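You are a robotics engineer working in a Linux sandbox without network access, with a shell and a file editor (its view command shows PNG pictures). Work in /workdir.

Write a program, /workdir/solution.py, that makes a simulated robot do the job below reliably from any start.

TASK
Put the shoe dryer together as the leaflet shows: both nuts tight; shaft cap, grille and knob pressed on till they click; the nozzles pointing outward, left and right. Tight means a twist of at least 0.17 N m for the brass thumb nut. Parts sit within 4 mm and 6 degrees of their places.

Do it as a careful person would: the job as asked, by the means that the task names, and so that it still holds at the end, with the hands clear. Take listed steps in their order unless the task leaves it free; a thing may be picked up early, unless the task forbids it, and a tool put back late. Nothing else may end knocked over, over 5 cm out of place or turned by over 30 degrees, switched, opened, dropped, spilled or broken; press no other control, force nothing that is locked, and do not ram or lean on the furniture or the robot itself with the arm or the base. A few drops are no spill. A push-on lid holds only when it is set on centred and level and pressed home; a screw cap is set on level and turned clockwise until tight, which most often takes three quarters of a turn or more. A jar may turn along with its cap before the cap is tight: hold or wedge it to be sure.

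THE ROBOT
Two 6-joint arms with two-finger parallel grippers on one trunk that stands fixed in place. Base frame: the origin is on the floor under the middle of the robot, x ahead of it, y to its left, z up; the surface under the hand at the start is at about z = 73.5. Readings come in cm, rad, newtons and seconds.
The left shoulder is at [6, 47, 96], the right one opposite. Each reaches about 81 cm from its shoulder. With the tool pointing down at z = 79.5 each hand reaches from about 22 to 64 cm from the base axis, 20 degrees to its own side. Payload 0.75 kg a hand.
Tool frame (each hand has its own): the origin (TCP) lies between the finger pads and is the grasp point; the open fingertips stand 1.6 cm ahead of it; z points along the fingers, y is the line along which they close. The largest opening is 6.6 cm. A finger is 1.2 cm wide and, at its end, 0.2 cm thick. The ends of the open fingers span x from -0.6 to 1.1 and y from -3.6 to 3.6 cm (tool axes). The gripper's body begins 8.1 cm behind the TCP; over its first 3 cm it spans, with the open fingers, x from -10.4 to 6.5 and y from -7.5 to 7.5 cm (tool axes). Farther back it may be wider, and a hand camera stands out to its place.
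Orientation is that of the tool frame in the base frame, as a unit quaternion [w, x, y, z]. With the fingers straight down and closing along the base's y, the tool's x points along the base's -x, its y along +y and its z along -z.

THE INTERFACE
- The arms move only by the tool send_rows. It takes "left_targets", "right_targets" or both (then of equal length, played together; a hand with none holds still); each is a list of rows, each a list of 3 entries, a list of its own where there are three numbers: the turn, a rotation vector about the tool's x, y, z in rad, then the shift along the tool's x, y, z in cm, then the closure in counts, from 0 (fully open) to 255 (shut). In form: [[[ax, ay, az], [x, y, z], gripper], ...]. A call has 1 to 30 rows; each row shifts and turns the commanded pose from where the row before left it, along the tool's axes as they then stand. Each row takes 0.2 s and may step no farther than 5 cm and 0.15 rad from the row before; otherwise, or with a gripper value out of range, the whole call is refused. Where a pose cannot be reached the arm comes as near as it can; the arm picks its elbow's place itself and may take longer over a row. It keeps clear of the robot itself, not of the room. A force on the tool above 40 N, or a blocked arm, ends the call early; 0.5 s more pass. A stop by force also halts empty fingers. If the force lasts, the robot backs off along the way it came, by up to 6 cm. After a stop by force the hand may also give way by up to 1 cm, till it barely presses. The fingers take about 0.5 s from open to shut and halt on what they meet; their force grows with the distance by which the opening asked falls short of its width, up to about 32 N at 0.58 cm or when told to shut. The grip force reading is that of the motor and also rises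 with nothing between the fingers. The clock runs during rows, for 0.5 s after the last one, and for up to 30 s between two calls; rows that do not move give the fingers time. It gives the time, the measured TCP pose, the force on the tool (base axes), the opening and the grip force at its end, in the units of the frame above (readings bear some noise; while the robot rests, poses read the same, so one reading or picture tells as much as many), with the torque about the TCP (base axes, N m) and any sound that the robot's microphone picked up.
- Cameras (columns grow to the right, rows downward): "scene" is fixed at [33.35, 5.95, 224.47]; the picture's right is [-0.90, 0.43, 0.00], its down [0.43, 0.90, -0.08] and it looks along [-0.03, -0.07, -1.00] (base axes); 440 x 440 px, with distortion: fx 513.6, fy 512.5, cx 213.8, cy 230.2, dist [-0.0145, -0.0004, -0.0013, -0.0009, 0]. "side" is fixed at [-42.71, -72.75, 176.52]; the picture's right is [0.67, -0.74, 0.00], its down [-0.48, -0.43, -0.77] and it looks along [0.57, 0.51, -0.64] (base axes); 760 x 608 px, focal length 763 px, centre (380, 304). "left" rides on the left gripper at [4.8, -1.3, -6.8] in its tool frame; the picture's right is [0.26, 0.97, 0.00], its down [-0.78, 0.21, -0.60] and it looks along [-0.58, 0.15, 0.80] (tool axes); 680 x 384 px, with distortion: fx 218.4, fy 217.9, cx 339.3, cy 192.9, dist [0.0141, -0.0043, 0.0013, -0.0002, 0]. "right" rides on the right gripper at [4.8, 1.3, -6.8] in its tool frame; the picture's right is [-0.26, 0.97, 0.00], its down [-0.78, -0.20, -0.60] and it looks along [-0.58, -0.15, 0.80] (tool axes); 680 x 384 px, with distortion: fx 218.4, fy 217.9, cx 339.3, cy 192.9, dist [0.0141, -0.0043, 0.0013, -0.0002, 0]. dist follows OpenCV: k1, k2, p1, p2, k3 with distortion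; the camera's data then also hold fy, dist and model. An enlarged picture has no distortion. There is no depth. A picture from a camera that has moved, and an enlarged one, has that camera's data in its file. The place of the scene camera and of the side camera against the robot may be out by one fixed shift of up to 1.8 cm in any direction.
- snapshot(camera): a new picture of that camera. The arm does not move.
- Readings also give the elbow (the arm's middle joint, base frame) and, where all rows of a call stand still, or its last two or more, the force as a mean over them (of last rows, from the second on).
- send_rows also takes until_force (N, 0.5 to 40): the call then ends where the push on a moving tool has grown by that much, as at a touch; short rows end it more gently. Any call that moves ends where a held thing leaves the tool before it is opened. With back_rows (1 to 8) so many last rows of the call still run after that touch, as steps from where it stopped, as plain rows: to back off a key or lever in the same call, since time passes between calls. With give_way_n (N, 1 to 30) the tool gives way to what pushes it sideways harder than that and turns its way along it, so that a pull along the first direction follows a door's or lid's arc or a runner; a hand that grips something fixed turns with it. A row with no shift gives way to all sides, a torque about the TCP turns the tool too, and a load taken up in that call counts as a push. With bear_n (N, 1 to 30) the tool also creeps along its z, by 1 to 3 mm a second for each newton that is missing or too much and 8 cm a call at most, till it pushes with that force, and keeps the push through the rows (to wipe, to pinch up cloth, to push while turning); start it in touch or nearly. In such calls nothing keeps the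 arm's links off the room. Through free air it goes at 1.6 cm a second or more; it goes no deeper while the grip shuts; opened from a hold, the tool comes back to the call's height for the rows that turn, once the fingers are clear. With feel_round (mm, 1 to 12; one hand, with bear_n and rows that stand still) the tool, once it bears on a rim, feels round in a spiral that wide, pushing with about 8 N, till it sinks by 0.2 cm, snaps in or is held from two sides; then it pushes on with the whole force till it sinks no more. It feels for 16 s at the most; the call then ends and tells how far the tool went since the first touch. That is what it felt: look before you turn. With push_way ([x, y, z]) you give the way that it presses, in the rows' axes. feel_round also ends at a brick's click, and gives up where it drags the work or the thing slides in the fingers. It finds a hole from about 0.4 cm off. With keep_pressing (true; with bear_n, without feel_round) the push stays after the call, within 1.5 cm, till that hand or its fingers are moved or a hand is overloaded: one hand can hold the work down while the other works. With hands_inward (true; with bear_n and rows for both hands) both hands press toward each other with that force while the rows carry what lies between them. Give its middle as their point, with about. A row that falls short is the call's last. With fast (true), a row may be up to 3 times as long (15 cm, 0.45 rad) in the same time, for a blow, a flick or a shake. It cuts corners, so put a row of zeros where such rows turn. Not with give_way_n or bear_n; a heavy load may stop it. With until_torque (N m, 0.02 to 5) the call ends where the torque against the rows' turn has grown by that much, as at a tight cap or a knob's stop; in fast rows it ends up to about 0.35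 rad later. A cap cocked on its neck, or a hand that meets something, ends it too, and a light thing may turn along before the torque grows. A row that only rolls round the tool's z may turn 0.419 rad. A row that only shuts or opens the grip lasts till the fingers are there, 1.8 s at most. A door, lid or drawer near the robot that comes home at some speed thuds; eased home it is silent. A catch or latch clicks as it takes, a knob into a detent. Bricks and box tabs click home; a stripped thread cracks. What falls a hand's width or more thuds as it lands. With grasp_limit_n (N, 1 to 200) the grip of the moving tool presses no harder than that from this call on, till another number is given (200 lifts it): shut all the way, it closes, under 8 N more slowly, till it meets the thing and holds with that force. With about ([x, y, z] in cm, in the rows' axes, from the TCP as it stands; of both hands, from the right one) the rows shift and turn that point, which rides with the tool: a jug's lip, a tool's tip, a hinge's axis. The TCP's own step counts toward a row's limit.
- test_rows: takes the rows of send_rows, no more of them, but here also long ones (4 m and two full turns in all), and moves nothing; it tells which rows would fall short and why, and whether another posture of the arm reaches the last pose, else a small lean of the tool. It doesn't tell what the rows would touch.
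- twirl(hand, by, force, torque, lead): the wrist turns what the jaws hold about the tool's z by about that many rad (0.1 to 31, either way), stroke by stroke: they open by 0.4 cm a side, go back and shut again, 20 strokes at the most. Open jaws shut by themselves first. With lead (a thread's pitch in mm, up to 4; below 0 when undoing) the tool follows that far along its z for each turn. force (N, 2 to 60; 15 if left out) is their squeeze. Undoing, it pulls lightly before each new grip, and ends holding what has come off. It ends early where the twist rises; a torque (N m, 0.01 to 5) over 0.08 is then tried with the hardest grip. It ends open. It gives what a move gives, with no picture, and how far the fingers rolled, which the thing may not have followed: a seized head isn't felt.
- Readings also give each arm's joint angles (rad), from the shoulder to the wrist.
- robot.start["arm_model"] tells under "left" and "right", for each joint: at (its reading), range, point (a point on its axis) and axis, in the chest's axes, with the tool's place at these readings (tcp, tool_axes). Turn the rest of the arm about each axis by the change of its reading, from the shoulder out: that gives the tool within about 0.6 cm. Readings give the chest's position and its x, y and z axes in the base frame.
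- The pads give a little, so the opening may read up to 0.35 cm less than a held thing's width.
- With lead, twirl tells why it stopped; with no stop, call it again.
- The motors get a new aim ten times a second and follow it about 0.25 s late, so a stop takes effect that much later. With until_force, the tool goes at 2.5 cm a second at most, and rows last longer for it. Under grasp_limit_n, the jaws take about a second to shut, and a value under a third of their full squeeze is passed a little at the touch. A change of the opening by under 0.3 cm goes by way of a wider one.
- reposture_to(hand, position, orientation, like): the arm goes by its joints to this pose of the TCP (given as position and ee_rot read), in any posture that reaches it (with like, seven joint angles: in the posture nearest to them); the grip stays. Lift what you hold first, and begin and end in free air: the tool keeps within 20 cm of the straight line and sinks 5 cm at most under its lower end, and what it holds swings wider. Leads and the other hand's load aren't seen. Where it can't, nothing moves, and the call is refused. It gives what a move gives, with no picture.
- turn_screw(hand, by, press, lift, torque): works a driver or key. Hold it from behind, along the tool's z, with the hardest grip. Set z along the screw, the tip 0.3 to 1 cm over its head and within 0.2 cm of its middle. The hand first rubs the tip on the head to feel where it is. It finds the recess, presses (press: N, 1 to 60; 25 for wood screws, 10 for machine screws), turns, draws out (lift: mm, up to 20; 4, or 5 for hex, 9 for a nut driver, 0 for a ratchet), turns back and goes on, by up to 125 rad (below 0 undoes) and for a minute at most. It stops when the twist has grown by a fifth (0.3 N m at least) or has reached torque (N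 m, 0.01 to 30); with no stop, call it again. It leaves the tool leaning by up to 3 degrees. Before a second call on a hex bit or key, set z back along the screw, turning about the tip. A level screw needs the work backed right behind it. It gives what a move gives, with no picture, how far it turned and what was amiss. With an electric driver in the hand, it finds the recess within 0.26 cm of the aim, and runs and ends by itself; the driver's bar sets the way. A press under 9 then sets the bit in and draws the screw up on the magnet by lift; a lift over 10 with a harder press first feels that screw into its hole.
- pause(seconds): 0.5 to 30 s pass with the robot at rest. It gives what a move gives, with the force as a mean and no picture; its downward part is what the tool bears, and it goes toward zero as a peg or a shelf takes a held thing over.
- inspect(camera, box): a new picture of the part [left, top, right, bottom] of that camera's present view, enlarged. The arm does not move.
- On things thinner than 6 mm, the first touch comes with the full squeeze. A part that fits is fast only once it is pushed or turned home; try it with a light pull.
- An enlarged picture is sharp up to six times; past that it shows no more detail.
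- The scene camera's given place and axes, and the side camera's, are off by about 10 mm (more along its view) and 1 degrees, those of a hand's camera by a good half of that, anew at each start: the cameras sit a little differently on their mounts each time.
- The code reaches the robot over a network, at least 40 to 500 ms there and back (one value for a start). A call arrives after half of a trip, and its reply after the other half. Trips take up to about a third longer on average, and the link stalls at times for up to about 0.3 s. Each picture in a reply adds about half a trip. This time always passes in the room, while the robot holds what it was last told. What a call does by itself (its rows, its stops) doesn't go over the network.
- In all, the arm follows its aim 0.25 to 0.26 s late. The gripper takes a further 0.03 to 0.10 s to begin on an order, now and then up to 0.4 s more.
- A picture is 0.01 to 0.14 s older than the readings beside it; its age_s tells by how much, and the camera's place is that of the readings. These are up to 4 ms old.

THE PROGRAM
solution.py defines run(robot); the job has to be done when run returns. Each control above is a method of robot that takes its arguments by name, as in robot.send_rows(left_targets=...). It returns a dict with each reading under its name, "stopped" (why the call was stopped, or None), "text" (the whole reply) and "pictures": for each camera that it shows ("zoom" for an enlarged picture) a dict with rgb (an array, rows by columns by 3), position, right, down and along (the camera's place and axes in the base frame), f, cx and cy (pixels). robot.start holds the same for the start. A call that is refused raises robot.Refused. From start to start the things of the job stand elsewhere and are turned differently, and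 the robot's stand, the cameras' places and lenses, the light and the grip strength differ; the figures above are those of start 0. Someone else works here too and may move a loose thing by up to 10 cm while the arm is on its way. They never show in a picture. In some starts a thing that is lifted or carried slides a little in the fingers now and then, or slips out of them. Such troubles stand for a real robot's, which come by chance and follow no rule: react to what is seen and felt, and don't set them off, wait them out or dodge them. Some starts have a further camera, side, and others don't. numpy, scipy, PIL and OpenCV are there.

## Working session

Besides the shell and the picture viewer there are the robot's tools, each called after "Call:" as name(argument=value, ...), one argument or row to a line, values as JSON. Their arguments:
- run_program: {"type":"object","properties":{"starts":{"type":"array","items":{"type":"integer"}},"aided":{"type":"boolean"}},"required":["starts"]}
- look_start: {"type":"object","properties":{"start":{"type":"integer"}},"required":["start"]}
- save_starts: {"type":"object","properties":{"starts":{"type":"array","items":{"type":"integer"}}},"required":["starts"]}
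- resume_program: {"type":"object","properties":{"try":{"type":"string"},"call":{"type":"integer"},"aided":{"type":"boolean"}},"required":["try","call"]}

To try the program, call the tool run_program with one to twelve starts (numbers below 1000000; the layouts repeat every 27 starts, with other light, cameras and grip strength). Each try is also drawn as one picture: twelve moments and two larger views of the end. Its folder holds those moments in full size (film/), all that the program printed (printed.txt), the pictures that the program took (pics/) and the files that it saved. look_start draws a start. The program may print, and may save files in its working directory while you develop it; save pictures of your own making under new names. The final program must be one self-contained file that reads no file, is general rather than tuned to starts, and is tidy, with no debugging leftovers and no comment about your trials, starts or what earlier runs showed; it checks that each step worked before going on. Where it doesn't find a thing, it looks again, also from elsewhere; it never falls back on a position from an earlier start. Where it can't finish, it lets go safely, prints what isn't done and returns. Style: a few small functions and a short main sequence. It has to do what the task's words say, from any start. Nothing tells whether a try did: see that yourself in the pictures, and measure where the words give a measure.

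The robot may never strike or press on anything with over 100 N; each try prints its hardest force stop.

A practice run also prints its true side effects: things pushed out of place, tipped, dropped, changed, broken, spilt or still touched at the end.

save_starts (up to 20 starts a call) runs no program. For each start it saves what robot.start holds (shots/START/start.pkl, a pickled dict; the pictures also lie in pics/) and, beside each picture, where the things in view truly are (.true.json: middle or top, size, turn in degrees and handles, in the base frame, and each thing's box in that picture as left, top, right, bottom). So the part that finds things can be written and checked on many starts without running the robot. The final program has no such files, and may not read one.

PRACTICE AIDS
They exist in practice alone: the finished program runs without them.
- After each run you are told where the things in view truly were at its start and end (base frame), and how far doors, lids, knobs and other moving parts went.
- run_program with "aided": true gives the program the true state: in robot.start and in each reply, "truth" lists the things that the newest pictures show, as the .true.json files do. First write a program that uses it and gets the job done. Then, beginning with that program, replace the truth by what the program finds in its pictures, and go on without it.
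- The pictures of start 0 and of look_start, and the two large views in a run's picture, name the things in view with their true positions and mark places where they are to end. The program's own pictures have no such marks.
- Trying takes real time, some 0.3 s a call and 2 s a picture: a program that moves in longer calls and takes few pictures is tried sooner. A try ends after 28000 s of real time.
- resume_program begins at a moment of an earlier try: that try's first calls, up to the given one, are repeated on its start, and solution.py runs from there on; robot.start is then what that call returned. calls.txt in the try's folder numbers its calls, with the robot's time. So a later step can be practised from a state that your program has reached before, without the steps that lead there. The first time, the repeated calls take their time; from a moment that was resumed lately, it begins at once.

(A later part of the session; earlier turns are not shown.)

```bash
cd /workdir; cat src/g_plan.py src/h_bench.py
```

```text
# ---------------------------------------------------------------- planning grips

Grip = collections.namedtuple("Grip", "width heights depth floor aside", defaults=[0.38])
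GRIPS = {  # what is pinched: its width, the heights to pinch at, how far out on the pads, the tips' lowest height
    "fan": Grip(5.4, [1.0], 0.9, 0.2),
    "cap": Grip(1.4, [0.75], 1.15, 0.25),
    "filter": Grip(0.8, [4.1], 0.8, 3.0),
    "pot": Grip(4.0, [2.9], 0.6, 1.5),
    "lid": Grip(5.1, [0.2], 1.45, 0.0),
    "nut": Grip(2.38, [0.5], 1.3, 0.15, 0.0),
    "grille": Grip(5.6, [0.75], 1.25, 0.38),
    "knob": Grip(2.4, [0.8], 1.1, 0.25),
    "long tube": Grip(3.4, [10.3, 8.0, 5.0], 0.4, 1.0),
    "short tube": Grip(3.4, [4.6, 2.6], 0.4, 0.8),
    "nozzle": Grip(3.44, [1.5], 0.7, 0.25),
}
WALL = Grip(0.4, [5.0], 0.6, 3.0)
ROUND = ("fan", "cap", "pot", "nut", "grille", "knob", "long tube", "short tube")
DOWNWARD = about_y(math.pi)


class Thing:
    """A thing on the bench; slot is where it has been fitted."""

    def __init__(self, kind, T):
        self.kind, self.shape, self.T, self.slot = kind, SHAPES[kind], T, None

    def hulls(self, T=None):
        return [hull.moved(self.T if T is None else T) for hull in self.shape.hulls]

    def middle(self):
        return carry(self.T, self.shape.middle)


class Terrain:
    """A height map of the bench, widened by growing margins."""

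    CELL, LOW, SIZE = 0.2, np.array([-4, -95]), np.array([520, 950])
    MARGINS = (0, 0.2, 0.4, 0.8, 1.2, 1.8, 2.6, 3.6)

    def __init__(self, ground, hulls):
        top = ground.copy()
        for hull in hulls:
            (i0, j0), (i1, j1) = self.cells(hull.corners.min(0)), self.cells(hull.corners.max(0)) + 1
            xy = self.LOW + self.CELL * (np.stack(np.mgrid[i0:i1, j0:j1], -1) + 0.5)
            planes = hull.planes[hull.planes[:, 2] > 0.05]
            roof = (-(xy @ planes[:, :2].T + planes[:, 3] - 0.1 * norm(planes[:, :2], axis=1)) / planes[:, 2]).min(-1)
            covered = np.zeros(roof.shape, np.uint8)
            cv2.fillConvexPoly(covered, cv2.convexHull((self.cells(hull.corners) - (i0, j0))[:, ::-1].astype(np.int32)), 1)
            np.maximum(top[i0:i1, j0:j1], np.minimum(roof, hull.corners[:, 2].max()) * covered, out=top[i0:i1, j0:j1])
        self.levels = [top]
        for k in range(1, round(self.MARGINS[-1] / self.CELL) + 1):
            top = cv2.dilate(top, cv2.getStructuringElement(cv2.MORPH_CROSS if k % 2 else cv2.MORPH_RECT, (3, 3)))
            if round(k * self.CELL, 1) in self.MARGINS:
                self.levels.append(top)

    @classmethod
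    def cells(cls, points):
        return np.clip(((points[..., :2] - cls.LOW) / cls.CELL).astype(int), 0, cls.SIZE - 1)

    def clearance(self, points):
        """The level room round each set of points; below zero where one lies in something."""
        index, z = self.cells(points) @ (self.SIZE[1], 1), points[..., 2]
        room = np.full(points.shape[:-2], -1.0)
        for margin, level in zip(self.MARGINS, self.levels):
            room[(z > level.take(index)).all(-1)] = margin
        return room


def carry_all(poses, points):
    return points @ np.swapaxes(poses[..., :3, :3], -1, -2) + poses[..., None, :3, 3]


def opening(kind, slack=1.8):
    return min(OPEN, GRIPS[kind].width + slack)


def pinch(grip, place, yaw, lean):
    """The tool's pose whose pads meet at place, leaning about the line along which they close."""
    T = pose(place, about_z(yaw) @ about_y(lean) @ DOWNWARD) @ pose((-grip.aside, 0, -grip.depth))
    return shifted(T, UP * max(0, grip.floor - carry(T, hand_points(grip.width)[:12])[:, 2].min()))


@functools.cache
def grips_of(kind):
    """Tool poses in the thing's frame: one row for each way to hold it, one column for each
    turn of the thing that makes no difference."""
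    grip, shape = GRIPS[kind], SHAPES[kind]
    leans = np.array([0, 7, 15, 22, 30, 37, 44, 50, 57, 65, 75, 90]) * DEG
    places, yaws, turns = [(0, 0, z) for z in grip.heights], [0], range(0, 360, 12)
    if kind == "nozzle":
        yaws, turns = np.arange(0, 360, 15) * DEG, [0]
    elif kind == "filter":
        turns = [0, 180]
    elif kind == "lid":
        places, yaws, turns = [(0, k * 4.93, grip.heights[0]) for k in (-1, 1)], [0, math.pi], [0]
    grips = [pinch(grip, *way) for way in itertools.product(places, yaws, np.r_[leans, -leans[1:]])]
    skin = np.r_[hand_points(opening(kind))[:48], hand_points(grip.width + 0.3)[48:]]
    if kind != "lid":
        grips = [G for G in grips if min(hull.gap(carry(G, skin)).min() for hull in shape.hulls) > 0.15]
    return np.array([[flat(0, 0, 0, a * DEG) @ G for a in turns] for G in grips])


def rests_of(kind, upright):
    """Attitudes in which a thing can be set down."""
    turns = [flat(0, 0, 0, a * DEG) for a in (range(0, 360, 45) if kind in ("nozzle", "filter", "lid") else [0])]
    downs = [] if upright else NOZZLE_DOWN[:2] if kind == "nozzle" else []
    return turns + [T @ pose(axes=between(np.array(down), -UP)) for T in turns for down in downs]


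def backed(T, distance):
    return T @ pose((0, 0, -distance))


def efforts(chain, tools, terrain, width):
    """What it costs to go to these tool poses; infinite where they are out of reach or blocked."""
    cost = chain.strain(tools) + 2.5 * (1 + tools[..., 2, 2]) ** 0.5
    cost += 0.5 * chain.strain(tools + pose(3 * UP) - np.eye(4)).clip(0, 9)
    if terrain is not None:
        some = np.isfinite(cost)
        points = carry_all(tools[some], hand_points(width))
        points[:, 24:, 2] -= 0.4
        room = terrain.clearance(points)
        cost[some] += np.where(room < 0.2, np.inf, 1.5 / (room + 0.1).clip(0.1))
    return cost


def best_turns(chain, kind, T, terrain, slack=1.8):
    """For each grip of a thing at T: its least cost and the tool's pose for that."""
    tools = T @ grips_of(kind)
    cost = efforts(chain, tools, terrain, opening(kind, slack))
    return cost.min(1), tools[np.arange(len(tools)), cost.argmin(1)]


# ---------------------------------------------------------------- planning moves

Slot = collections.namedtuple("Slot", "kind place rim")
SLOTS = {  # each part's place on the housing, and the height at which it first meets its seat
    "fan": [Slot("fan", flat(0, 0, 1.8), 4.75)],
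    "cap": [Slot("cap", flat(0, 0, 4.0), 4.75)],
    "filter": [Slot("filter", flat(x, y, 0.4, math.pi / 2), 3.4) for x, y in GUIDES],
    "pot": [Slot("pot", flat(x, y, 0.55), 1.5) for x, y in RINGS],
    "lid": [Slot("lid", flat(0, 0, RIM), 7.85)],
    "nut": [Slot("nut", flat(x, y, DECK), 7.85) for x, y in STUDS],
    "grille": [Slot("grille", flat(0, 0, DECK - 0.28), DECK)],
    "knob": [Slot("knob", flat(*TIMER, 6.5), 7.3)],
    "tube": [Slot("long tube" if y > 0 else "short tube", flat(x, y, DECK), 8.6) for x, y in SPIGOTS],
    "nozzle": [Slot("nozzle", flat(x, y, z, math.pi * (x < 0)), z + SPIGOT)
               for x, y in SPIGOTS for z in [DECK + (12.2 if y > 0 else 6.2)]],
}
Move = collections.namedtuple("Move", "cost thing side pick goal final")
NO_MOVE = Move(np.inf, None, None, None, None, False)


def cheapest(moves):
    return min(moves, key=lambda move: move.cost, default=NO_MOVE)


def box_gaps(T, points):
    """How far the points lie outside the footprint of a housing at T."""
    local = abs((points - T[..., None, :2, 3]) @ T[..., :2, :2]) - (13.5, 7.5)
    return norm(np.maximum(local, 0), axis=-1) + np.minimum(local.max(-1), 0)


class Bench:
    """What stands where, and how it can be moved."""

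    def __init__(self, chains):
        self.chains, self.things, self.reserved = chains, [], []
        self.ground, self.table = np.full(Terrain.SIZE, TABLE - 0.1, np.float32), np.zeros(Terrain.SIZE, bool)
        self.grid = table_grid(Terrain.CELL, *[(a + 0.1, a + Terrain.CELL * n) for a, n in zip(Terrain.LOW, Terrain.SIZE)])

    def all(self, kind):
        return [thing for thing in self.things if thing.kind == kind]

    def loose(self, kind=None):
        return [t for t in self.things if t.kind in GRIPS and t.slot is None and kind in (None, t.kind)]

    def missing(self, kind):
        return KINDS[kind].count - len(self.all(kind))

    @property
    def housing(self):
        return self.all("housing")[0]

    def furnish(self):
        """Add the filters' stand, and lift the nozzles that stand on the rack."""
        filters = self.all("filter")
        if len(filters) == 2 and not self.all("stand") and norm(filters[0].middle() - filters[1].middle()) < 6:
            x, y, _ = (filters[0].middle() + filters[1].middle()) / 2
            self.things.append(Thing("stand", flat(x, y, TABLE, yaw_of(filters[0].T))))
        for rack, nozzle in itertools.product(self.all("rack"), self.loose("nozzle")):
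            if norm(carry(rack.T, at_height(PEGS, 0)) - nozzle.T[:3, 3], axis=1).min() < 1.5 and nozzle.T[2, 2] > 0.98:
                nozzle.T[2, 3] = TABLE + 0.8

    def terrain(self, *without):
        return Terrain(self.ground, PLATFORM.hulls + [h for t in self.things if t not in without for h in t.hulls()])

    def options(self, kind, T, terrain, slack=1.8):
        return {side: best_turns(chain, kind, T, terrain, slack) for side, chain in self.chains.items()}

    def seatings(self, kind, goal, terrain):
        """Per arm, the cost of seating a part with each grip. A nut has to be held straight."""
        leans = np.degrees(np.arccos(-grips_of(kind)[:, 0, 2, 2].clip(-1, 1)))
        extra = np.where(leans > 8, np.inf, leans / 4) if kind == "nut" else leans / 60
        return {side: cost + extra for side, (cost, _) in self.options(kind, goal, terrain, 0.9).items()}

    def joined(self, thing, picks, puts, goal, final):
        moves = []
        for side, (cost, tools) in picks.items():
            best = np.argmin(cost + puts[side])
            moves.append(Move(cost[best] + puts[side][best], thing, side, tools[best], goal, final))
        return cheapest(moves)

    def direct(self, thing, goal, terrain):
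        return self.joined(thing, self.options(thing.kind, thing.T, terrain),
                           self.seatings(thing.kind, goal, terrain), goal, True)

    def free_spots(self, thing, terrain, shun):
        """Roomy places on the table within easy reach, with what speaks against each."""
        bare = (terrain.levels[0] < TABLE) & self.table
        for T in self.reserved:
            bare &= box_gaps(T, self.grid[..., :2]) > 1.5
        room = Terrain.CELL * cv2.distanceTransform(bare.astype(np.uint8), cv2.DIST_L2, 3)[::8, ::8]
        places = self.grid[::8, ::8]
        room = room - norm(thing.shape.corners[:, :2], axis=1).max()
        far = np.min([norm(places - chain.shoulder, axis=2) for chain in self.chains.values()], 0)
        cost = 6 / room.clip(0.1, 6) + 0.15 * np.maximum(far - 60, 0) + 0.3 * np.maximum(27 - places[..., 0], 0)
        cost[(room < 1.0) | (abs(places[..., 1]) > 54) | (far > 72)] = np.inf
        for place in shun:
            cost += 0.5 * np.maximum(16 - norm(places[..., :2] - place[:2], axis=2), 0)
        while np.isfinite(cost.min()):
            best = np.unravel_index(cost.argmin(), cost.shape)
            yield cost[best], places[best]
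            cost[norm(places - places[best], axis=2) < 6] = np.inf

    def detour(self, thing, goals, terrain, shun=()):
        """The best move to a spot on the table from which the thing can go on to one of the goals."""
        kind, moves = thing.kind, []
        picks = self.options(kind, thing.T, terrain)
        if not any(np.isfinite(cost).any() for cost, _ in picks.values()):
            return NO_MOVE
        seats = [self.seatings(kind, goal, terrain) for goal in goals]
        for against, place in itertools.islice(self.free_spots(thing, terrain, shun), 24 if kind != "nozzle" else 9):
            for rest in rests_of(kind, thing.T[2, 2] > 0.9):
                T = resting(kind, shifted(rest, place), 0)
                puts = {side: cost for side, (cost, _) in self.options(kind, T, terrain).items()}
                move = self.joined(thing, picks, puts, T, False)
                onward = min((puts[side] + seat[side]).min() for side in SIDES for seat in seats)
                moves.append(move._replace(cost=move.cost + against + min(onward, 30 - 5 * T[2, 2])))
        return cheapest(moves)

    def parking(self, thing, chain, held):
        """Where a held thing can be set down."""
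        terrain = self.terrain(thing)
        spots = [(against, resting(thing.kind, shifted(rest, place), 0))
                 for against, place in itertools.islice(self.free_spots(thing, terrain, ()), 16)
                 for rest in rests_of(thing.kind, False)]
        turns = np.array([flat(0, 0, 0, a * DEG) for a in (range(0, 360, 12) if thing.kind in ROUND else [0])])
        return min(spots, key=lambda s: s[0] + efforts(chain, s[1] @ turns @ inv(held), terrain, opening(thing.kind)).min())[1]

    def goals(self, kind):
        base = self.reserved[-1] if self.reserved else self.housing.T
        return [base @ slot.place for slots in SLOTS.values() for slot in slots if slot.kind == kind]

    def blocker(self, thing, goal, spared):
        """A loose thing that is in the way of picking this one up, or of seating it."""
        def possible(without):
            terrain = self.terrain(thing, *without)
            picks = self.options(thing.kind, thing.T, terrain)
            seats = [np.zeros(1)] if goal is None else self.seatings(thing.kind, goal, terrain).values()
            return min(cost.min() for cost, _ in picks.values()) + min(cost.min() for cost in seats) < 22

        ends = [thing.middle()] + ([] if goal is None else [goal[:3, 3]])
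        others = sorted((t for t in self.loose() if t not in spared and t.kind not in ("lid", "filter")),
                        key=lambda t: min(norm(t.middle() - end) for end in ends))[:8]
        if possible([]) or not possible(others):
            return None
        return next((t for t in others if possible([t])), None) or next(
            t for k, t in enumerate(others) if possible(others[:k + 1]))

    def aside(self, thing, shun, spared=()):
        """The next move toward getting a thing out of the way."""
        move = self.detour(thing, self.goals(thing.kind), self.terrain(thing), shun)
        other = None if move.cost < np.inf or len(spared) > 3 else self.blocker(thing, None, [thing, *spared])
        return self.aside(other, [thing.middle(), *shun], [thing, *spared]) if other else move

    def next_move(self, slot):
        """The next move toward filling a slot."""
        goal, things = self.housing.T @ slot.place, self.loose(slot.kind)
        move = cheapest(self.direct(thing, goal, self.terrain(thing)) for thing in things)
        if move.cost < 15:
            return move
        staged = cheapest(self.detour(thing, [goal], self.terrain(thing)) for thing in things)
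        if move.cost < np.inf or staged.cost < 25:
            return move if move.cost < staged.cost + 3 else staged
        for thing in things:
            other = self.blocker(thing, goal, [thing])
            aside = self.aside(other, [thing.middle(), goal[:3, 3]], [thing]) if other else NO_MOVE
            if aside.cost < np.inf:
                return aside
        return staged

    def handiness(self, T):
        """How hard the stiff jobs are with the housing at T."""
        total = 0
        for slot in SLOTS["filter"] + SLOTS["lid"] + SLOTS["nut"]:
            seats = self.seatings(slot.kind, T @ slot.place, None)
            sides = SIDES if slot.kind == "nut" else self.fetchers[slot.kind]
            total += min(seats[side].min() for side in sides)
        return total

    def tugs(self, T, terrain):
        """The best way to slide the housing to T by the wall that leads."""
        way = self.housing.T[:3, :3].T @ (T[:3, 3] - self.housing.T[:3, 3])
        reach = abs(way[:2]) / (13.3, 7.3)
        place = np.clip(way[:2] / reach.max(), (-13.3, -5.3) if reach[0] > reach[1] else (-11.3, -7.3), None)
        place = np.minimum(place, (13.3, 5.3) if reach[0] > reach[1] else (11.3, 7.3))
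        yaws = np.array([0, math.pi]) + math.pi / 2 * (reach[0] > reach[1])
        grips = np.array([pinch(WALL, (*place, WALL.heights[0]), yaw, lean * DEG) for yaw in yaws for lean in range(-50, 51, 10)])
        moves = []
        for side, chain in self.chains.items():
            cost = efforts(chain, self.housing.T @ grips, terrain, 2.2) + efforts(chain, T @ grips, None, 2.2)
            moves.append(Move(cost.min(), self.housing, side, self.housing.T @ grips[cost.argmin()], T, False))
        return cheapest(moves)

    def swept(self, T):
        return [shifted(self.housing.T, k * (T - self.housing.T)[:3, 3]) for k in np.linspace(0, 1, 9)]

    def in_path(self, T, points):
        gaps = box_gaps(np.array(self.swept(T)), points[:, :2]).min(1)
        return gaps[1:].min() < min(gaps[0] - 0.1, 1.5)

    def best_site(self):
        """Where the housing should stand so that the arms can do every step."""
        start = self.housing.T
        fixed = self.terrain(*self.loose(), *self.all("stand"))
        self.fetchers = {kind: [side for side, (cost, _) in self.options(kind, self.all(kind)[0].T, fixed).items()
                                if cost.min() < 8] or SIDES for kind in ("filter", "lid")}
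        clutter = self.grid[::3, ::3][((self.ground > TABLE + 1) | ~self.table)[::3, ::3]]
        clutter = clutter[norm(clutter - start[:3, 3], axis=1) < 45]
        outlines = {t: carry(t.T, np.r_[t.shape.corners, t.shape.edges[::2, :3]]) for t in self.things if t is not self.housing}
        sites = [(self.handiness(start), start)]
        for dx, dy in itertools.product(np.arange(-24, 4, 1.5), np.arange(-18, 24, 1.5)):
            T = shifted(start, (dx, dy, 0))
            cost = 2 + 0.05 * math.hypot(dx, dy) + (self.handiness(T) if math.hypot(dx, dy) > 2 else np.inf)
            if cost < np.inf and not self.in_path(T, clutter):
                cost += sum(np.inf if t.kind not in GRIPS or t.kind in ("lid", "filter") else 2.5
                            for t, points in outlines.items() if self.in_path(T, points))
                sites.append((cost, T))
        sites = sorted((site for site in sites if site[0] < np.inf), key=lambda site: site[0])[:25]
        ranked = [(cost + (0 if T is start else 0.3 * self.tugs(T, fixed).cost), T) for cost, T in sites]
        return min(((cost + self.shut_in(T), T) for cost, T in sorted(ranked, key=lambda s: s[0])[:8]),
                   key=lambda site: site[0], default=(0, start))[1]

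    def shut_in(self, T):
        """A penalty for loose things that a housing at T would keep from being picked up."""
        hulls = [h for t in self.all("rack") for h in t.hulls()] + self.housing.hulls(T)
        terrain = Terrain(self.ground, PLATFORM.hulls + hulls)
        near = [t for t in self.loose() if 1.5 < box_gaps(T, t.middle()[None, :2])[0] < 14 and t.T[0, 3] > T[0, 3]]
        costs = [min(cost.min() for cost, _ in self.options(t.kind, t.T, terrain).values()) for t in near]
        return sum(np.clip(cost - 5, 0, 25) for cost in costs)
```

```bash
cd /workdir; cat src/f_find.py; cat lg; cat mo.py; cat build.py; cat ed.py
```

```text
# ---------------------------------------------------------------- finding things

TINTS = {  # hue, saturation and brightness, measured against the table's wood
    "orange": ((-74, -48), (0.65, 9), (-9, 9)),
    "yellow": ((-100, -73), (0.52, 9), (-9, 9)),
    "red": ((-46, -15), (0.42, 9), (-9, 9)),
    "green": ((-195, -150), (0.1, 9), (-9, 9)),
    "blue": ((-250, -210), (0.15, 9), (-9, 9)),
    "white": ((-270, 90), (0, 0.24), (0.15, 9)),
    "glare": ((-270, 90), (0, 0.6), (0.45, 9)),
    "grey": ((-270, 90), (0, 0.2), (-9, 0.2)),
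    "black": ((-270, 90), (0, 0.45), (-9, -0.75)),
    "beech": ((-75, -50), (0.385, 0.62), (-0.15, 9)),
}

Kind = collections.namedtuple("Kind", "count tints yaws foot least")
KINDS = {
    "housing": Kind(1, "grey black", range(0, 180, 6), FEET, 0.22),
    "lid": Kind(1, "white", range(0, 180, 6), 0, 0.17),
    "long tube": Kind(2, "grey black", [0], 0, 0.33),
    "nozzle": Kind(4, "orange", range(0, 360, 24), 0, 0.2),
    "short tube": Kind(2, "grey black", [0], 0, 0.38),
    "filter": Kind(2, "blue white", range(0, 180, 15), 0.6, 0.42),
    "pot": Kind(2, "green white", [0], 0, 0.27),
    "fan": Kind(1, "yellow", [0], 0, 0.35),
    "grille": Kind(1, "grey black", [0], 0, 0.38),
    "nut": Kind(2, "yellow white glare", [0], 0, 0.4),
    "knob": Kind(1, "white", [0], 0, 0.3),
    "cap": Kind(1, "red", [0], 0, 0.42),
    "rack": Kind(1, "beech", range(0, 180, 6), 0, 0.17),
}
NOZZLE_DOWN = [(0.05, 0.977, 0.207), (0.05, -0.977, 0.207), (-0.4, 0, 0.92)]
BENCH = (17.5, 84), (-72, 66)


def table_grid(spacing, x=BENCH[0], y=BENCH[1], z=TABLE):
    return np.stack(np.meshgrid(np.arange(*x, spacing), np.arange(*y, spacing), [z], indexing="ij"), -1)[:, :, 0]


class Survey(View):
    """A wide view that is searched by colour and shape."""

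    def __init__(self, picture, camera, blockers=()):
        super().__init__(picture, camera, blockers)
        self.open = np.ones(self.rgb.shape[:2], np.uint8)
        self.backdrop = np.zeros(self.open.shape, bool)
        self.claim(self.blockers)
        light = np.log(cv2.GaussianBlur(self.rgb.astype(np.float32), (0, 0), 0.8) + 8)
        grid = table_grid(1.5, (26, 66)).reshape(-1, 3)
        seen = self.sample(light, self.pixels(grid[self.free(grid)])[None])[0]
        warmth = seen[:, 0] - seen[:, 2]
        red, green, blue = cv2.split(light - np.median(seen[warmth >= np.quantile(warmth, 0.35)], 0).astype(np.float32))
        a, b = red - green + 0.17, blue - (red + green) / 2 - 0.3
        self.strange = np.hypot(a - 0.17, b + 0.3)
        colour = cv2.merge([(np.degrees(np.arctan2(b, a)) + 270) % 360 - 270, np.hypot(a, b), (red + green + blue) / 3])
        self.masks = {name: cv2.inRange(colour, *zip(*ranges)) // 255 for name, ranges in TINTS.items()}
        self.edge = BENCH[0][0]

    def claim(self, hulls):
        """Keep later searches off these solids."""
        for hull in hulls:
            if self.local(hull.corners)[:, 2].min() > 0.5:
                cv2.fillConvexPoly(self.open, cv2.convexHull(self.pixels(hull.corners).round().astype(np.int32)), 0)

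    def paint(self, tints):
        mask = functools.reduce(cv2.max, [self.masks[name] for name in tints.split()])
        return (mask * self.open * ~self.backdrop).astype(np.float32)

    def from_above(self, image, grid):
        return self.sample(image, self.pixels(grid)) * self.inside(grid)

    def table_edge(self):
        """How near to the robot the table's wood comes."""
        grid = table_grid(0.5, (15, 40), (-50, 50))
        strange = np.quantile(self.sample(self.strange, self.pixels(grid)), 0.3, axis=1)
        return grid[np.argmax(strange < 0.065), 0, 0]

    def claim_backdrop(self):
        """Keep later searches off the wall, the leaflet and other broad things."""
        scale = self.f / (self.eye[2] - TABLE)
        other = cv2.morphologyEx((self.strange > 0.15).astype(np.uint8), cv2.MORPH_OPEN, np.ones((3, 3)))
        other = cv2.morphologyEx(other, cv2.MORPH_CLOSE, np.ones((round(scale),) * 2)) * self.open
        core = cv2.distanceTransform(other, cv2.DIST_L2, 3) > 4.5 * scale
        self.backdrop = (cv2.distanceTransform((~core).astype(np.uint8), cv2.DIST_L2, 3) < 7 * scale) & (other > 0)

    def blobs(self, paint, radius, z, near, count):
        """Places at the height z where patches of paint of about this radius lie."""
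        grid = table_grid(0.4, z=z)
        top = self.from_above(paint, grid) * (grid[..., 0] > self.edge - 1)
        size = radius / 0.4
        blob = cv2.GaussianBlur(top, (0, 0), 0.45 * size) - 0.9 * cv2.GaussianBlur(top, (0, 0), 1.1 * size)
        if near is not None:
            blob *= norm(grid[..., :2] - near[0][:2], axis=2) < near[1]
        least = max(0.03, 0.2 * blob.max())
        while count and blob.max() > least:
            row, column = np.unravel_index(blob.argmax(), blob.shape)
            cv2.circle(blob, (int(column), int(row)), int(5 + 0.6 * size), 0, -1)
            count -= 1
            yield grid[row, column]

    def search(self, kind, near=None):
        """Likely fits of this kind of thing; near is a place and a distance."""
        shape, paint, guesses = SHAPES[kind], self.paint(KINDS[kind].tints), []
        girth = np.ptp(shape.corners, axis=0).prod() ** (1 / 3) / 2 * (1.5 if shape.radius > 10 else 1)
        for down in [-UP] + NOZZLE_DOWN * (kind == "nozzle"):
            rest = resting(kind, pose(axes=between(np.array(down), -UP)))
            middle = carry(rest, shape.middle)
            for place in self.blobs(paint, girth, middle[2], near, 3 * KINDS[kind].count + (2 if shape.radius > 10 else 7)):
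                found = []
                for yaw in KINDS[kind].yaws:
                    T = flat(*place, yaw * DEG) @ pose(-middle) @ rest
                    found += [(score, self.grounded(kind, S, T)) for score, S
                              in self.best_shifts(shape, T, 1.5 + 0.45 * shape.radius, 2, paint)]
                guesses += distinct(found, 3)
        guesses = distinct(guesses, 5 * KINDS[kind].count + (0 if shape.radius > 10 else 5))
        fits = [refine(shape, [self], T, T, resting_doubt(kind, T)) for _, T in guesses]
        fits = [self.facing(kind, fit) for fit in fits] if kind in ("housing", "lid") else fits
        return fits

    def facing(self, kind, fit):
        """Of a fit and its half turn, the one on which the timer's side is right."""
        ways = [fit.T, fit.T @ flat(0, 0, 0, math.pi)]
        T = max(ways, key=lambda T: refine(MARKS[kind], [self], T, T, doubt(0.05, 0.1), (3, 2)).score)
        return refine(SHAPES[kind], [self], T, T, resting_doubt(kind, T), (3, 2))

    def grounded(self, kind, seen, rest):
        """The attitude rest, moved level to where the pose seen lies in the picture."""
        middle = carry(rest, SHAPES[kind].middle)
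        return shifted(rest, self.on_level(self.pixels(carry(seen, SHAPES[kind].middle)), middle[2]) - middle)

    def merit(self, kind, fit, paint):
        share = self.sample(paint, self.pixels(carry(fit.T, SHAPES[kind].body))[None]).mean()
        if kind in ("nut", "knob"):
            hole = refine(MARKS["nut"], [self], fit.T, fit.T, doubt(0.08, 0.1), (3, 2)).score
            share = min(share, 0.35 + 0.6 * (hole if kind == "nut" else 1 - hole))
        return fit.score * min(1, share / 0.7)

    def take(self, kind, count, near=None):
        """Up to count poses of this kind of thing; they are claimed."""
        fits, found = self.search(kind, near), []
        while fits and len(found) < count:
            paint = self.paint(KINDS[kind].tints)
            merits = [self.merit(kind, fit, paint) * (1 - 0.002 * abs(fit.T[1, 3])) for fit in fits]
            if max(merits) < KINDS[kind].least:
                break
            found.append(fits[np.argmax(merits)].T)
            print("  found", kind, round(max(merits), 2), found[-1][:3, 3], round(found[-1][2, 2], 2))  #dbg
            hulls = [hull.moved(found[-1]) for hull in SHAPES[kind].hulls]
            self.claim(hulls)
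            self.blockers += hulls
        return found

    def clutter(self, grid):
        """Over a grid on the table: guessed heights of what is not known, and where the wood is bare."""
        cell = grid[1, 0, 0] - grid[0, 0, 0]
        seen = cv2.erode(self.from_above(self.open, grid), np.ones((round(1.4 / cell),) * 2))
        seen &= grid[..., 0] > self.edge + 1
        other = (self.from_above(self.strange, grid) > 0.13) * seen
        other = cv2.morphologyEx(other, cv2.MORPH_OPEN, np.ones((round(0.8 / cell),) * 2))
        depth = cell * cv2.distanceTransform(cv2.morphologyEx(other, cv2.MORPH_CLOSE, np.ones((7, 7))), cv2.DIST_L2, 3)
        broad = self.from_above(self.backdrop.astype(np.uint8), grid) * seen
        heights = np.where(broad, 4 * cv2.dilate(depth, np.ones((round(4 / cell),) * 2)), 4 * depth).clip(0, 32)
        return (TABLE - 0.1 + heights).astype(np.float32), self.inside(grid) & (grid[..., 0] > self.edge + 1)


def distinct(guesses, count):
    """The best of these scored poses, without near repeats."""
    kept = []
    for score, T in sorted(guesses, key=lambda guess: -guess[0]):
        if len(kept) < count and all(norm(T[:3, 3] - S[:3, 3]) > 0.6 or norm(T[:3, :3] - S[:3, :3]) > 0.3 for _, S in kept):
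            kept.append((score, T))
    return kept


def resting(kind, T, foot=None):
    """T, raised or lowered till the thing stands on the table."""
    foot = -0.2 if kind == "nozzle" and T[2, 2] < 0.5 else KINDS[kind].foot if foot is None else foot
    return shifted(T, UP * (TABLE + foot - carry(T, SHAPES[kind].corners)[:, 2].min()))


def resting_doubt(kind, T):
    if kind == "nozzle":
        return doubt((3, 3, 0.3), (3, 3, 30) if T[2, 2] > 0.99 else (8, 8, 30))
    return doubt((3, 3, 0.02), (0.05, 0.05, 10))
#!/bin/bash
# lg [run-number] [extra exclude pattern]: short log
d=$(ls -d runs/${1:-}* | tail -1); echo $d
grep -v "\[o[0-9]\|hold\|travel\|found\|fingers 0\|^      [0-9] .*\] 0\.[2-9]${2:+\\|$2}" $d/log.txt | cut -c1-150
import sys,cv2,numpy as np
# mo.py dir width cols n...
d=sys.argv[1]; w=int(sys.argv[2]); c=int(sys.argv[3]); ims=[]
for n in sys.argv[4:]:
    im=cv2.imread(f'{d}/o/{int(n):03d}.jpg'); k=w/max(im.shape[:2]); im=cv2.resize(im,None,fx=k,fy=k,interpolation=cv2.INTER_AREA); cv2.putText(im,n,(4,18),0,.6,(0,255,255),2); ims.append(im)
h=max(i.shape[0] for i in ims); ims=[np.pad(i,((0,h-i.shape[0]),(0,w-i.shape[1]),(0,0))) for i in ims]
while len(ims)%c: ims.append(ims[0]*0)
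cv2.imwrite('v/a.png',np.vstack([np.hstack(ims[i:i+c]) for i in range(0,len(ims),c)]))
"""build.py [--final] [--upto LETTER] [extra files]: concatenate src/*.py (+extras) into solution.py"""
import sys,glob,re
a=sys.argv[1:]; final='--final' in a; a=[x for x in a if x!='--final']; upto='z'
if '--upto' in a: i=a.index('--upto'); upto=a[i+1]; del a[i:i+2]
t=''.join(open(f).read() for f in [f for f in sorted(glob.glob('/workdir/src/*.py')) if f.split('/')[-1][0]<=upto]+a)
if final: t=''.join(l for l in t.splitlines(True) if not l.rstrip().endswith('#dbg')); t=re.sub(r'\n{4,}','\n\n\n',t).rstrip()+'\n'
compile(t,'solution.py','exec'); open('/workdir/solution.py','w').write(t); print(len(t.splitlines()),'lines')
def sub(f,*pairs):
    s=open(f).read()
    for a,b in zip(pairs[::2],pairs[1::2]):
        assert s.count(a)==1,(f,a,s.count(a)); s=s.replace(a,b)
    open(f,'w').write(s)
```

```bash
cd /workdir; awk '/== done lid/,/== done nut 1/' runs/020_start19/log.txt | grep -v "\[o[0-9]\|travel" | cut -c1-420 | head -120
```

```text
== done lid 0 call 71 None
MOVE nut left True 3.4 [51.42 16.11 75.3 ] [-0. -0. -1.] [45.31  6.54 80.1 ]
  track nut 0.46 144 [ 0.61 -0.65  0.56] [ 0.03  0.21 -0.  ]
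  track nut 0.51 144 [0.15 0.05 0.18] [ 0.12 -0.13 -0.23]
   ease 1.08 left 0.17 [-2.   1.5  1.3] None
  at pick [-0.    0.15  0.08]
  hold 0.66 107 2.32 [ 0.04 -0.17  0.04  0.03  0.4  -0.  ]
  housing 0.61 511 [ 0.12 -0.2  -0.01] [-0.02  0.01  0.  ]
  hold 0.69 106 2.32 [ 0.01 -0.01 -0.01  0.64  0.75 -0.02]
  seat 0.53 158 [ 0.   -0.02  0.04] load off [ 0.24  0.14  4.71 -0.69 -0.13 -0.04]
  hold 0.7 107 2.32 [ 0.01  0.   -0.   -0.15  0.27  0.01]
  seat 0.55 36 [-0.   -0.06  0.  ] load off [-0.15  0.22  2.18  0.65  0.26  0.  ]
      0 [-0.15  0.22] 0.73 [-1.  -0.3  0.6] [-0.65 -0.26 -0.  ]
      1 [-0.22  0.11] 0.34 [-3.9  3.9 -0.7] [-0.87 -0.28  0.12]
      2 [-0.25  0.09] 0.09 [-5.1  4.2 -0.4] [-0.75 -0.5   0.13]
      3 [-0.17  0.05] -0.08 [-5.5  6.2  0.6] [-0.64 -0.61  0.13]
      4 [-0.16  0.04] -0.09 [-7.2  6.7  6.3] [-0.64 -0.61  0.13]
      5 [-0.15  0.03] -0.09 [-13.4  11.3   5.5] [-0.64 -0.61  0.13]
      6 [-0.02 -0.01] -0.14 [-5.8  7.3 12.1] [-0.31 -0.36  0.16]
      7 [-0.   -0.01] -0.16 [-5.6  4.5 12.9] [-0.32 -0.25  0.29]
      8 [-0. -0.] -0.16 [-4.   4.8 11.9] [-0.31 -0.25  0.17]
      9 [-0.01  0.  ] -0.16 [-1.1  1.2 12.8] [-0.08 -0.13 -0.04]
      10 [ 0. -0.] -0.16 [-5.3  4.7  8.8] [-0.08 -0.01 -0.02]
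      11 [ 0. -0.] -0.16 [-4.5  4.8  6.5] [-0.09 -0.01  0.1 ]
      12 [ 0.   -0.01] -0.16 [-8.6  9.   3. ] [-0.09 -0.01  0.09]
      13 [ 0.   -0.01] -0.15 [-9.  10.4  3.7] [-0.09 -0.01  0.09]
      14 [ 0.   -0.02] -0.15 [-9.6 10.   5.3] [-0.09 -0.01  0.09]
      15 [ 0.01 -0.02] -0.16 [-6.7  5.9  8.1] [-0.09 -0.01  0.09]
      16 [ 0.01 -0.01] -0.16 [-7.   5.6  8. ] [-0.09 -0.01  0.09]
      17 [ 0.02 -0.01] -0.16 [-2.7  2.3 12.7] [-0.09  0.1   0.1 ]
      18 [ 0.01 -0.  ] -0.17 [ 0.4  0.3 11.9] [0.13 0.22 0.13]
      19 [ 0.02 -0.01] -0.16 [-4.6  3.7  9.6] [0.13 0.22 0.13]
      20 [ 0.02 -0.01] -0.16 [-8.   8.4  5.3] [0.13 0.22 0.24]
      21 [ 0.01 -0.01] -0.16 [-8.   7.6  4.7] [0.13 0.22 0.24]
  hold 0.65 104 2.29 [ 0.09 -0.01 -0.08  0.01  2.69  0.01]
  seat 0.0 0 [0. 0. 0.] load off [-0.09 -0.07  1.37 -0.07  2.46 -0.  ]
clock: 229.1 | left_contact_force: [-2.9, 2.6, -1.0] | left_moment: [-0.04, 0.01, 0.01] | left_grip_width: 3.61 | right_contact_force: [-0.6, 0.4, 0.2] | right_moment: [-0.01, -0.04, -0.04] | right_grip_width: 6.6 | fingers rolled: 6.301 | strokes: 5 
   tool [   0.33    0.13    1.14    8.88    0.79 -178.66] 2.1768322302840604
  track nut 0.58 144 [0.35 0.09 0.13] [ 0.1  -0.09 -0.12]
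   nut [0.35 0.09 1.27]
clock: 277.5 | left_contact_force: [-3.8, 4.0, -0.9] | left_moment: [0.01, -0.12, 0.01] | left_grip_width: 3.76 | right_contact_force: [-0.3, -0.5, 0.9] | right_moment: [-0.03, 0.02, 0.0] | right_grip_width: 6.6 | fingers rolled: 6.301 | strokes: 6 
   tool [   0.3     0.07    1.2     8.78    0.75 -176.81] 2.143909806122409
  track nut 0.62 144 [0.4  0.11 0.04] [ 0.07 -0.1   0.05]
   nut [0.4  0.11 1.24]
clock: 341.2 | left_contact_force: [-1.3, 1.0, -0.8] | left_moment: [-0.08, -0.07, 0.02] | left_grip_width: 3.75 | right_contact_force: [0.0, 0.3, -0.3] | right_moment: [0.02, 0.0, 0.0] | right_grip_width: 6.6 | fingers rolled: 13.09 | strokes: 7 
   tool [  0.33   0.21   0.49  -7.54  -0.05 156.65] 2.6028894891908143
  track nut 0.5 144 [0.14 0.16 0.26] [-0.07  0.2   0.05]
   nut [0.14 0.16 0.75]
clock: 423.9 | left_contact_force: [-2.6, 1.1, -0.1] | left_moment: [-0.07, 0.01, -0.01] | left_grip_width: 6.59 | right_contact_force: [0.4, 0.6, -0.2] | right_moment: [0.02, 0.0, -0.02] | right_grip_width: 6.6 | fingers rolled: 12.654 | strokes: 7 | stopped: the twist at the wrist rose to the torque asked for 
   tool [  0.36   0.27   0.69   2.81   3.25 -75.02] 0.3774751669462397
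  track nut 0.56 145 [0.38 0.14 0.04] [0.12 0.18 0.4 ]
   nut [0.38 0.14 0.73]
  track nut 0.6 144 [ 0.02 -0.05  0.  ] [ 0.11  0.01 -0.13]
  FINAL nut True [ 0.41  0.09  0.73  0.23  0.19 -0.25]
== done nut 0 call 122 None
MOVE short tube right False 4.7 [56.75 -9.95 78.61] [ 0.3   0.22 -0.93] [ 34.5 -48.5  73.5]
  track short tube 0.6 220 [ 0.12 -0.9  -0.21] [-0.08 -0.3  -5.12]
  track short tube 0.61 220 [-0.07 -0.02 -0.04] [-0.1   0.02 -0.05]
   ease 1.25 left 0.16 [-4.6 -3.3  2.3] None
  at pick [0.02 0.04 0.15]
  hold 0.61 154 3.2 [ 0.09  0.11 -0.14 -0.24  0.21  0.22]
  hold 0.66 167 3.24 [ 0.01  0.01  0.01 -0.09 -0.07  0.08]
   ease 1.93 left 0.75 [2.2 0.9 4.1] stopped in row 4 (right hand): the force
   ease 0.75 left 0.76 [1.3 0.8 3.5] stopped in row 2 (right hand): the force
  track short tube 0.54 220 [ 0.21 -0.13  0.01] [-0.85 -0.55 -1.63]
MOVE nut right False 15.0 [56.43 -3.42 75.49] [ 0.25  0.43 -0.87] [ 56.9 -45.3  73.5]
  track nut 0.48 145 [-0.04 -0.95  0.34] [ 0.29 -0.35  2.25]
  track nut 0.59 145 [-0.19 -0.35  0.13] [-0.35  0.15  3.6 ]
  track nut 0.6 145 [-0.02  0.05  0.19] [-0.28  0.1   2.69]
   ease 1.01 left 0.1 [-6.7 -5.1  1.9] None
  at pick [ 0.08 -0.01 -0.06]
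  hold 0.75 112 2.31 [-0.13  0.04  0.15 -0.02 -2.32  0.02]
  hold 0.76 112 2.31 [ 0.    0.    0.01 -0.08 -0.07  0.09]
   ease 1.91 left 1.41 [-0.1  1.9  2.5] stopped in row 3 (right hand): the force
   ease 1.41 left 1.4 [-0.2  0.3  4. ] stopped in row 2 (right hand): the force
  track nut 0.54 145 [0.18 0.08 0.05] [-0.24  0.15 -0.71]
MOVE nut right True 6.3 [ 57.29 -45.43  75.79] [-0.03  0.11 -0.99] [34.3  6.6 80.1]
  track nut 0.59 145 [0.36 0.19 0.11] [-0.18 -0.06 -0.27]
  track nut 0.53 144 [-0.09 -0.    0.01] [-0.12 -0.18  0.37]
   ease 1.13 left 0.18 [-3.  -0.5  0.9] None
  at pick [-0.14 -0.01  0.11]
  hold 0.66 112 2.33 [-0.01  0.12  0.06  0.5   2.24 -0.17]
  housing 0.61 264 [ 0.03 -0.26 -0.2 ] [ 0.37 -0.9  -1.18]
  hold 0.78 112 2.33 [-0.04 -0.01  0.07  0.29  0.32 -0.11]
  seat 0.58 116 [-0.02 -0.11 -0.04] load off [ 0.4  -0.04  3.02 -2.91 -1.46  0.01]
  hold 0.76 110 2.32 [ 0.    0.01 -0.02 -0.22 -0.06  0.08]
  seat 0.69 72 [0.03 0.01 0.  ] load off [-0.08 -0.14  2.1   0.18  0.53 -0.01]
      0 [-0.08 -0.14] 0.65 [ 4.4  7.9 -1. ] [-0.18 -0.53  0.01]
      1 [-0.1  -0.16] 0.62 [-1.  -0.3 -1.4] [-0.27 -0.61  0.01]
      2 [-0.06 -0.09] 0.74 [-1.6 -3.3 -1.2] [-0.5  -0.5   0.01]
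      3 [0.24 0.03] 1.04 [-1.8 -4.  -0.5] [-0.75  0.19 -0.01]
      4 [0.2  0.13] 1.15 [-2.7 -4.6 -1.2] [-0.82  0.29  0.  ]
      5 [0.17 0.2 ] 1.15 [ 2.8  4.8 -0.8] [-0.89  0.39 -0.15]
      6 [-0.04 -0.02] 0.78 [-2.1 -2.9 -0.9] [-0.24  0.31 -0.07]
      7 [-0.04 -0.03] 0.8 [-2.8 -4.4 -1.5] [-0.15  0.38 -0.06]
      8 [-0.13  0.05] 0.83 [-2.5 -5.  -1. ] [-0.35  0.06  0.15]
      9 [-0.07  0.16] 1.08 [-4.  -6.7 -0.9] [-0.51  0.08  0.15]
      10 [0.   0.15] 1.07 [1.9 3.8 1. ] [-0.49  0.24  0.17]
      11 [0.01 0.01] 0.77 [ 2.1  4.6 -0.4] [-0.33  0.22  0.17]
      12 [-0.05 -0.07] 0.83 [-3.5 -7.8 -1.6] [-0.1   0.11  0.16]
      13 [-0.04 -0.04] 0.91 [-4.5 -7.4  0.2] [-0.1   0.11  0.16]
      14 [-0.02 -0.02] 0.91 [-2.5 -6.  -0.2] [-0.26  0.13  0.16]
      15 [-0.02 -0.03] 0.78 [-2.6 -4.5 -0.5] [-0.1   0.11  0.16]
      16 [0.01 0.03] 0.53 [-3.7 -7.  -0.1] [-0.03  0.01  0.23]
      17 [0.04 0.08] 0.54 [-4.2 -6.1  1. ] [-0.1   0.13 -0.09]
      18 [0.04 0.11] 0.52 [-0.3  0.2  1.9] [-0.1   0.15 -0.41]
      19 [0.05 0.18] 0.38 [1.1 2.4 1.7] [-0.26  0.17 -0.41]
      20 [ 0.   -0.01] -0.22 [2.2 4.3 7.9] [-0.1   0.14 -0.25]
      21 [-0.01 -0.02] -0.22 [-1.6  0.2  2.7] [-0.1   0.14 -0.25]
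      22 [-0.01 -0.02] -0.22 [-0.8 -0.2  2.5] [-0.1   0.14 -0.25]
      23 [-0.01 -0.02] -0.22 [-1.4 -1.5  1.5] [-0.1   0.14 -0.25]
      24 [-0.01 -0.03] -0.21 [-4.2 -6.9 -1.7] [-0.03  0.02  0.07]
      25 [-0.01 -0.02] -0.22 [-0.4  0.   2. ] [-0.04  0.02  0.16]
      26 [ 0.   -0.01] -0.22 [2.8 1.9 9.9] [-0.03  0.01  0.23]
      27 [ 0.   -0.01] -0.22 [2.  3.7 9.2] [-0.1   0.1   0.24]
      28 [-0.01 -0.02] -0.22 [-0.5 -0.5  2. ] [-0.12 -0.06  0.22]
      29 [-0.01 -0.03] -0.22 [-1.8 -3.9  0.6] [-0.12 -0.06  0.22]
      30 [-0.01 -0.03] -0.22 [-4.6 -7.1  0.8] [-0.03  0.01  0.23]
      31 [-0.01 -0.02] -0.23 [ -7.2 -11.7   4. ] [ 0.28 -0.18  0.13]
      32 [-0.   -0.03] -0.23 [ -6.8 -12.7   5.3] [ 0.35 -0.27  0.12]
```

```bash
cd /workdir; for s in 19 0 7 9; do echo "=== $s"; grep -A1 -n "fingers rolled" runs/020_start$s/log.txt | sed 's/left_moment.*left_grip_w/.. /; s/right_moment.*right_grip_w/../' | cut -c1-330; grep "FINAL nut" runs/020_start$s/log.txt; done; ls runs/020_start19; cat runs/020_start19/printed.txt | head; grep -n twirl runs/020_start19/calls.txt | cut -c1-300
```

```text
=== 19
131:clock: 229.1 | left_contact_force: [-2.9, 2.6, -1.0] | .. idth: 3.61 | right_contact_force: [-0.6, 0.4, 0.2] | ..idth: 6.6 | fingers rolled: 6.301 | strokes: 5 
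132-   tool [   0.33    0.13    1.14    8.88    0.79 -178.66] 2.1768322302840604
--
136:clock: 277.5 | left_contact_force: [-3.8, 4.0, -0.9] | .. idth: 3.76 | right_contact_force: [-0.3, -0.5, 0.9] | ..idth: 6.6 | fingers rolled: 6.301 | strokes: 6 
137-   tool [   0.3     0.07    1.2     8.78    0.75 -176.81] 2.143909806122409
--
141:clock: 341.2 | left_contact_force: [-1.3, 1.0, -0.8] | .. idth: 3.75 | right_contact_force: [0.0, 0.3, -0.3] | ..idth: 6.6 | fingers rolled: 13.09 | strokes: 7 
142-   tool [  0.33   0.21   0.49  -7.54  -0.05 156.65] 2.6028894891908143
--
146:clock: 423.9 | left_contact_force: [-2.6, 1.1, -0.1] | .. idth: 6.59 | right_contact_force: [0.4, 0.6, -0.2] | ..idth: 6.6 | fingers rolled: 12.654 | strokes: 7 | stopped: the twist at the wrist rose to the torque asked for 
147-   tool [  0.36   0.27   0.69   2.81   3.25 -75.02] 0.3774751669462397
--
255:clock: 575.2 | left_contact_force: [-0.4, 0.0, 0.0] | .. idth: 3.39 | right_contact_force: [0.1, -0.3, 0.7] | ..idth: 0.02 | fingers rolled: 1.047 | strokes: 2 | stopped: the grip shut on nothing 
256-   tool [  0.58  -0.28   1.77   1.3   15.43 -84.36] 1.1947436390903965
--
260:clock: 577.8 | left_contact_force: [0.0, -0.3, 0.4] | .. idth: 3.39 | right_contact_force: [-0.2, 0.0, 0.8] | ..idth: 0.02 | fingers rolled: 0.0 | strokes: 0 | stopped: the jaws are shut, and hold nothing 
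261-   tool [  0.58  -0.28   1.75   1.3   15.43 -84.36] 1.1947160104171262
--
265:clock: 580.4 | left_contact_force: [-0.4, -0.1, -0.8] | .. idth: 3.39 | right_contact_force: [0.4, -0.7, 0.8] | ..idth: 0.02 | fingers rolled: 0.0 | strokes: 0 | stopped: the jaws are shut, and hold nothing 
266-   tool [  0.57  -0.28   1.74   1.3   15.43 -84.36] 1.1948527000311433
  FINAL nut True [ 0.41  0.09  0.73  0.23  0.19 -0.25]
  FINAL nut True [-0.06  0.25  1.35  0.13  0.01  0.11]
=== 0
=== 7
167:clock: 305.0 | left_contact_force: [-2.0, 2.0, -0.1] | .. idth: 5.63 | right_contact_force: [0.3, 0.2, 0.1] | ..idth: 6.59 | fingers rolled: 6.301 | strokes: 4 
168-   tool [-0.01  0.05  0.71  0.59  0.23  0.37] 0.06741151812610388
--
172:clock: 335.5 | left_contact_force: [-0.5, 0.1, -0.1] | .. idth: 3.73 | right_contact_force: [-0.4, 0.1, 0.1] | ..idth: 6.59 | fingers rolled: 6.301 | strokes: 4 
173-   tool [-0.17  0.16  0.16  0.72  0.56  1.1 ] 0.05573970649263425
--
177:clock: 400.4 | left_contact_force: [1.3, -1.8, -0.5] | .. idth: 6.58 | right_contact_force: [-0.4, 0.2, 0.1] | ..idth: 6.59 | fingers rolled: 12.043 | strokes: 5 
178-   tool [  -0.42    0.07   -0.05    0.9    -7.01 -159.25] 2.8595333357900032
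--
182:clock: 467.6 | left_contact_force: [-2.4, 2.9, -0.8] | .. idth: 3.7 | right_contact_force: [-0.1, 0.8, 0.0] | ..idth: 6.59 | fingers rolled: 8.221 | strokes: 8 
183-   tool [   0.09    0.14    0.05    0.77   -5.61 -145.87] 2.6299947356379443
--
187:clock: 504.2 | left_contact_force: [1.9, -0.5, 0.0] | .. idth: 3.68 | right_contact_force: [0.1, 0.2, -0.4] | ..idth: 6.59 | fingers rolled: 5.637 | strokes: 4 | stopped: the twist at the wrist rose to the torque asked for 
188-   tool [ -0.08   0.27   0.1    1.67  -2.72 -89.06] 1.6247091560530056
--
251:clock: 593.9 | left_contact_force: [0.2, -0.1, -0.1] | .. idth: 3.35 | right_contact_force: [1.2, 2.1, 0.0] | ..idth: 3.62 | fingers rolled: 6.301 | strokes: 4 
252-   tool [-0.08 -0.09  0.81 -0.49  1.14 -0.22] 0.5663938510650717
--
256:clock: 649.1 | left_contact_force: [-0.3, 0.6, -0.1] | .. idth: 3.35 | right_contact_force: [1.0, 0.5, 0.5] | ..idth: 6.59 | fingers rolled: 6.301 | strokes: 4 
257-   tool [ 0.45  0.08  0.09 -0.33  1.05 -0.6 ] 0.5659548019460425
--
261:clock: 717.5 | left_contact_force: [0.1, -0.9, 0.0] | .. idth: 3.35 | right_contact_force: [-1.6, -3.5, -0.6] | ..idth: 6.59 | fingers rolled: 11.519 | strokes: 6 
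262-   tool [  -0.1    -0.38    0.01    2.66    3.95 -119.87] 2.657446817318978
--
266:clock: 793.2 | left_contact_force: [-0.4, 0.4, 0.3] | .. idth: 3.35 | right_contact_force: [-1.7, -4.8, 0.4] | ..idth: 6.59 | fingers rolled: 9.442 | strokes: 6 
267-   tool [  -0.13   -0.37    0.34    3.09    3.37 -120.07] 2.669333950544108
--
271:clock: 890.6 | left_contact_force: [0.7, 0.8, -0.6] | .. idth: 3.35 | right_contact_force: [0.7, 1.9, -0.2] | ..idth: 6.59 | fingers rolled: 4.294 | strokes: 4 
272-   tool [ -0.66  -1.77  -0.1   -0.82   3.14 -53.65] 1.4927957143810189
--
276:clock: 940.9 | left_contact_force: [0.4, -0.2, -0.3] | .. idth: 3.35 | right_contact_force: [0.8, 2.3, 1.0] | ..idth: 6.58 | fingers rolled: 3.037 | strokes: 3 | stopped: the twist at the wrist rose to the torque asked for 
277-   tool [-0.76 -1.54  0.88 -2.1   1.99 -8.81] 0.7182071836773456
  FINAL nut True [-0.13  0.24  0.61 -0.1   0.12  0.06]
  FINAL nut False [ 0.    0.    0.88 -0.   -0.    0.04]
=== 9
269:clock: 513.1 | left_contact_force: [0.3, 0.0, -0.3] | .. idth: 6.08 | right_contact_force: [-1.6, -1.9, -0.5] | ..idth: 0.0 | fingers rolled: 2.618 | strokes: 2 | stopped: the grip shut on nothing 
270-   tool [ 0.03 -0.18  2.16 -3.37 -4.51 29.07] -0.5804973986685253
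--
274:clock: 515.5 | left_contact_force: [0.8, 0.0, 0.0] | .. idth: 6.08 | right_contact_force: [-0.4, -0.9, -0.5] | ..idth: 0.0 | fingers rolled: 0.0 | strokes: 0 | stopped: the jaws are shut, and hold nothing 
275-   tool [ 0.04 -0.18  2.17 -3.37 -4.51 29.07] -0.5806497820559525
--
279:clock: 518.0 | left_contact_force: [0.8, -0.1, 0.3] | .. idth: 6.08 | right_contact_force: [-1.3, -1.1, 0.0] | ..idth: 0.0 | fingers rolled: 0.0 | strokes: 0 | stopped: the jaws are shut, and hold nothing 
280-   tool [ 0.05 -0.18  2.17 -3.37 -4.52 29.07] -0.5807998264041814
  FINAL nut False [ 0.    0.    2.17 -0.    0.   -0.21]
calls.txt
film
film.png
log.txt
o
pics
printed.txt
solution.py
st_survey.pkl
111:111 229.1 s twirl
113:113 277.5 s twirl
115:115 341.2 s twirl
117:117 423.9 s twirl
220:220 575.2 s twirl
222:222 577.8 s twirl
224:224 580.4 s twirl
```

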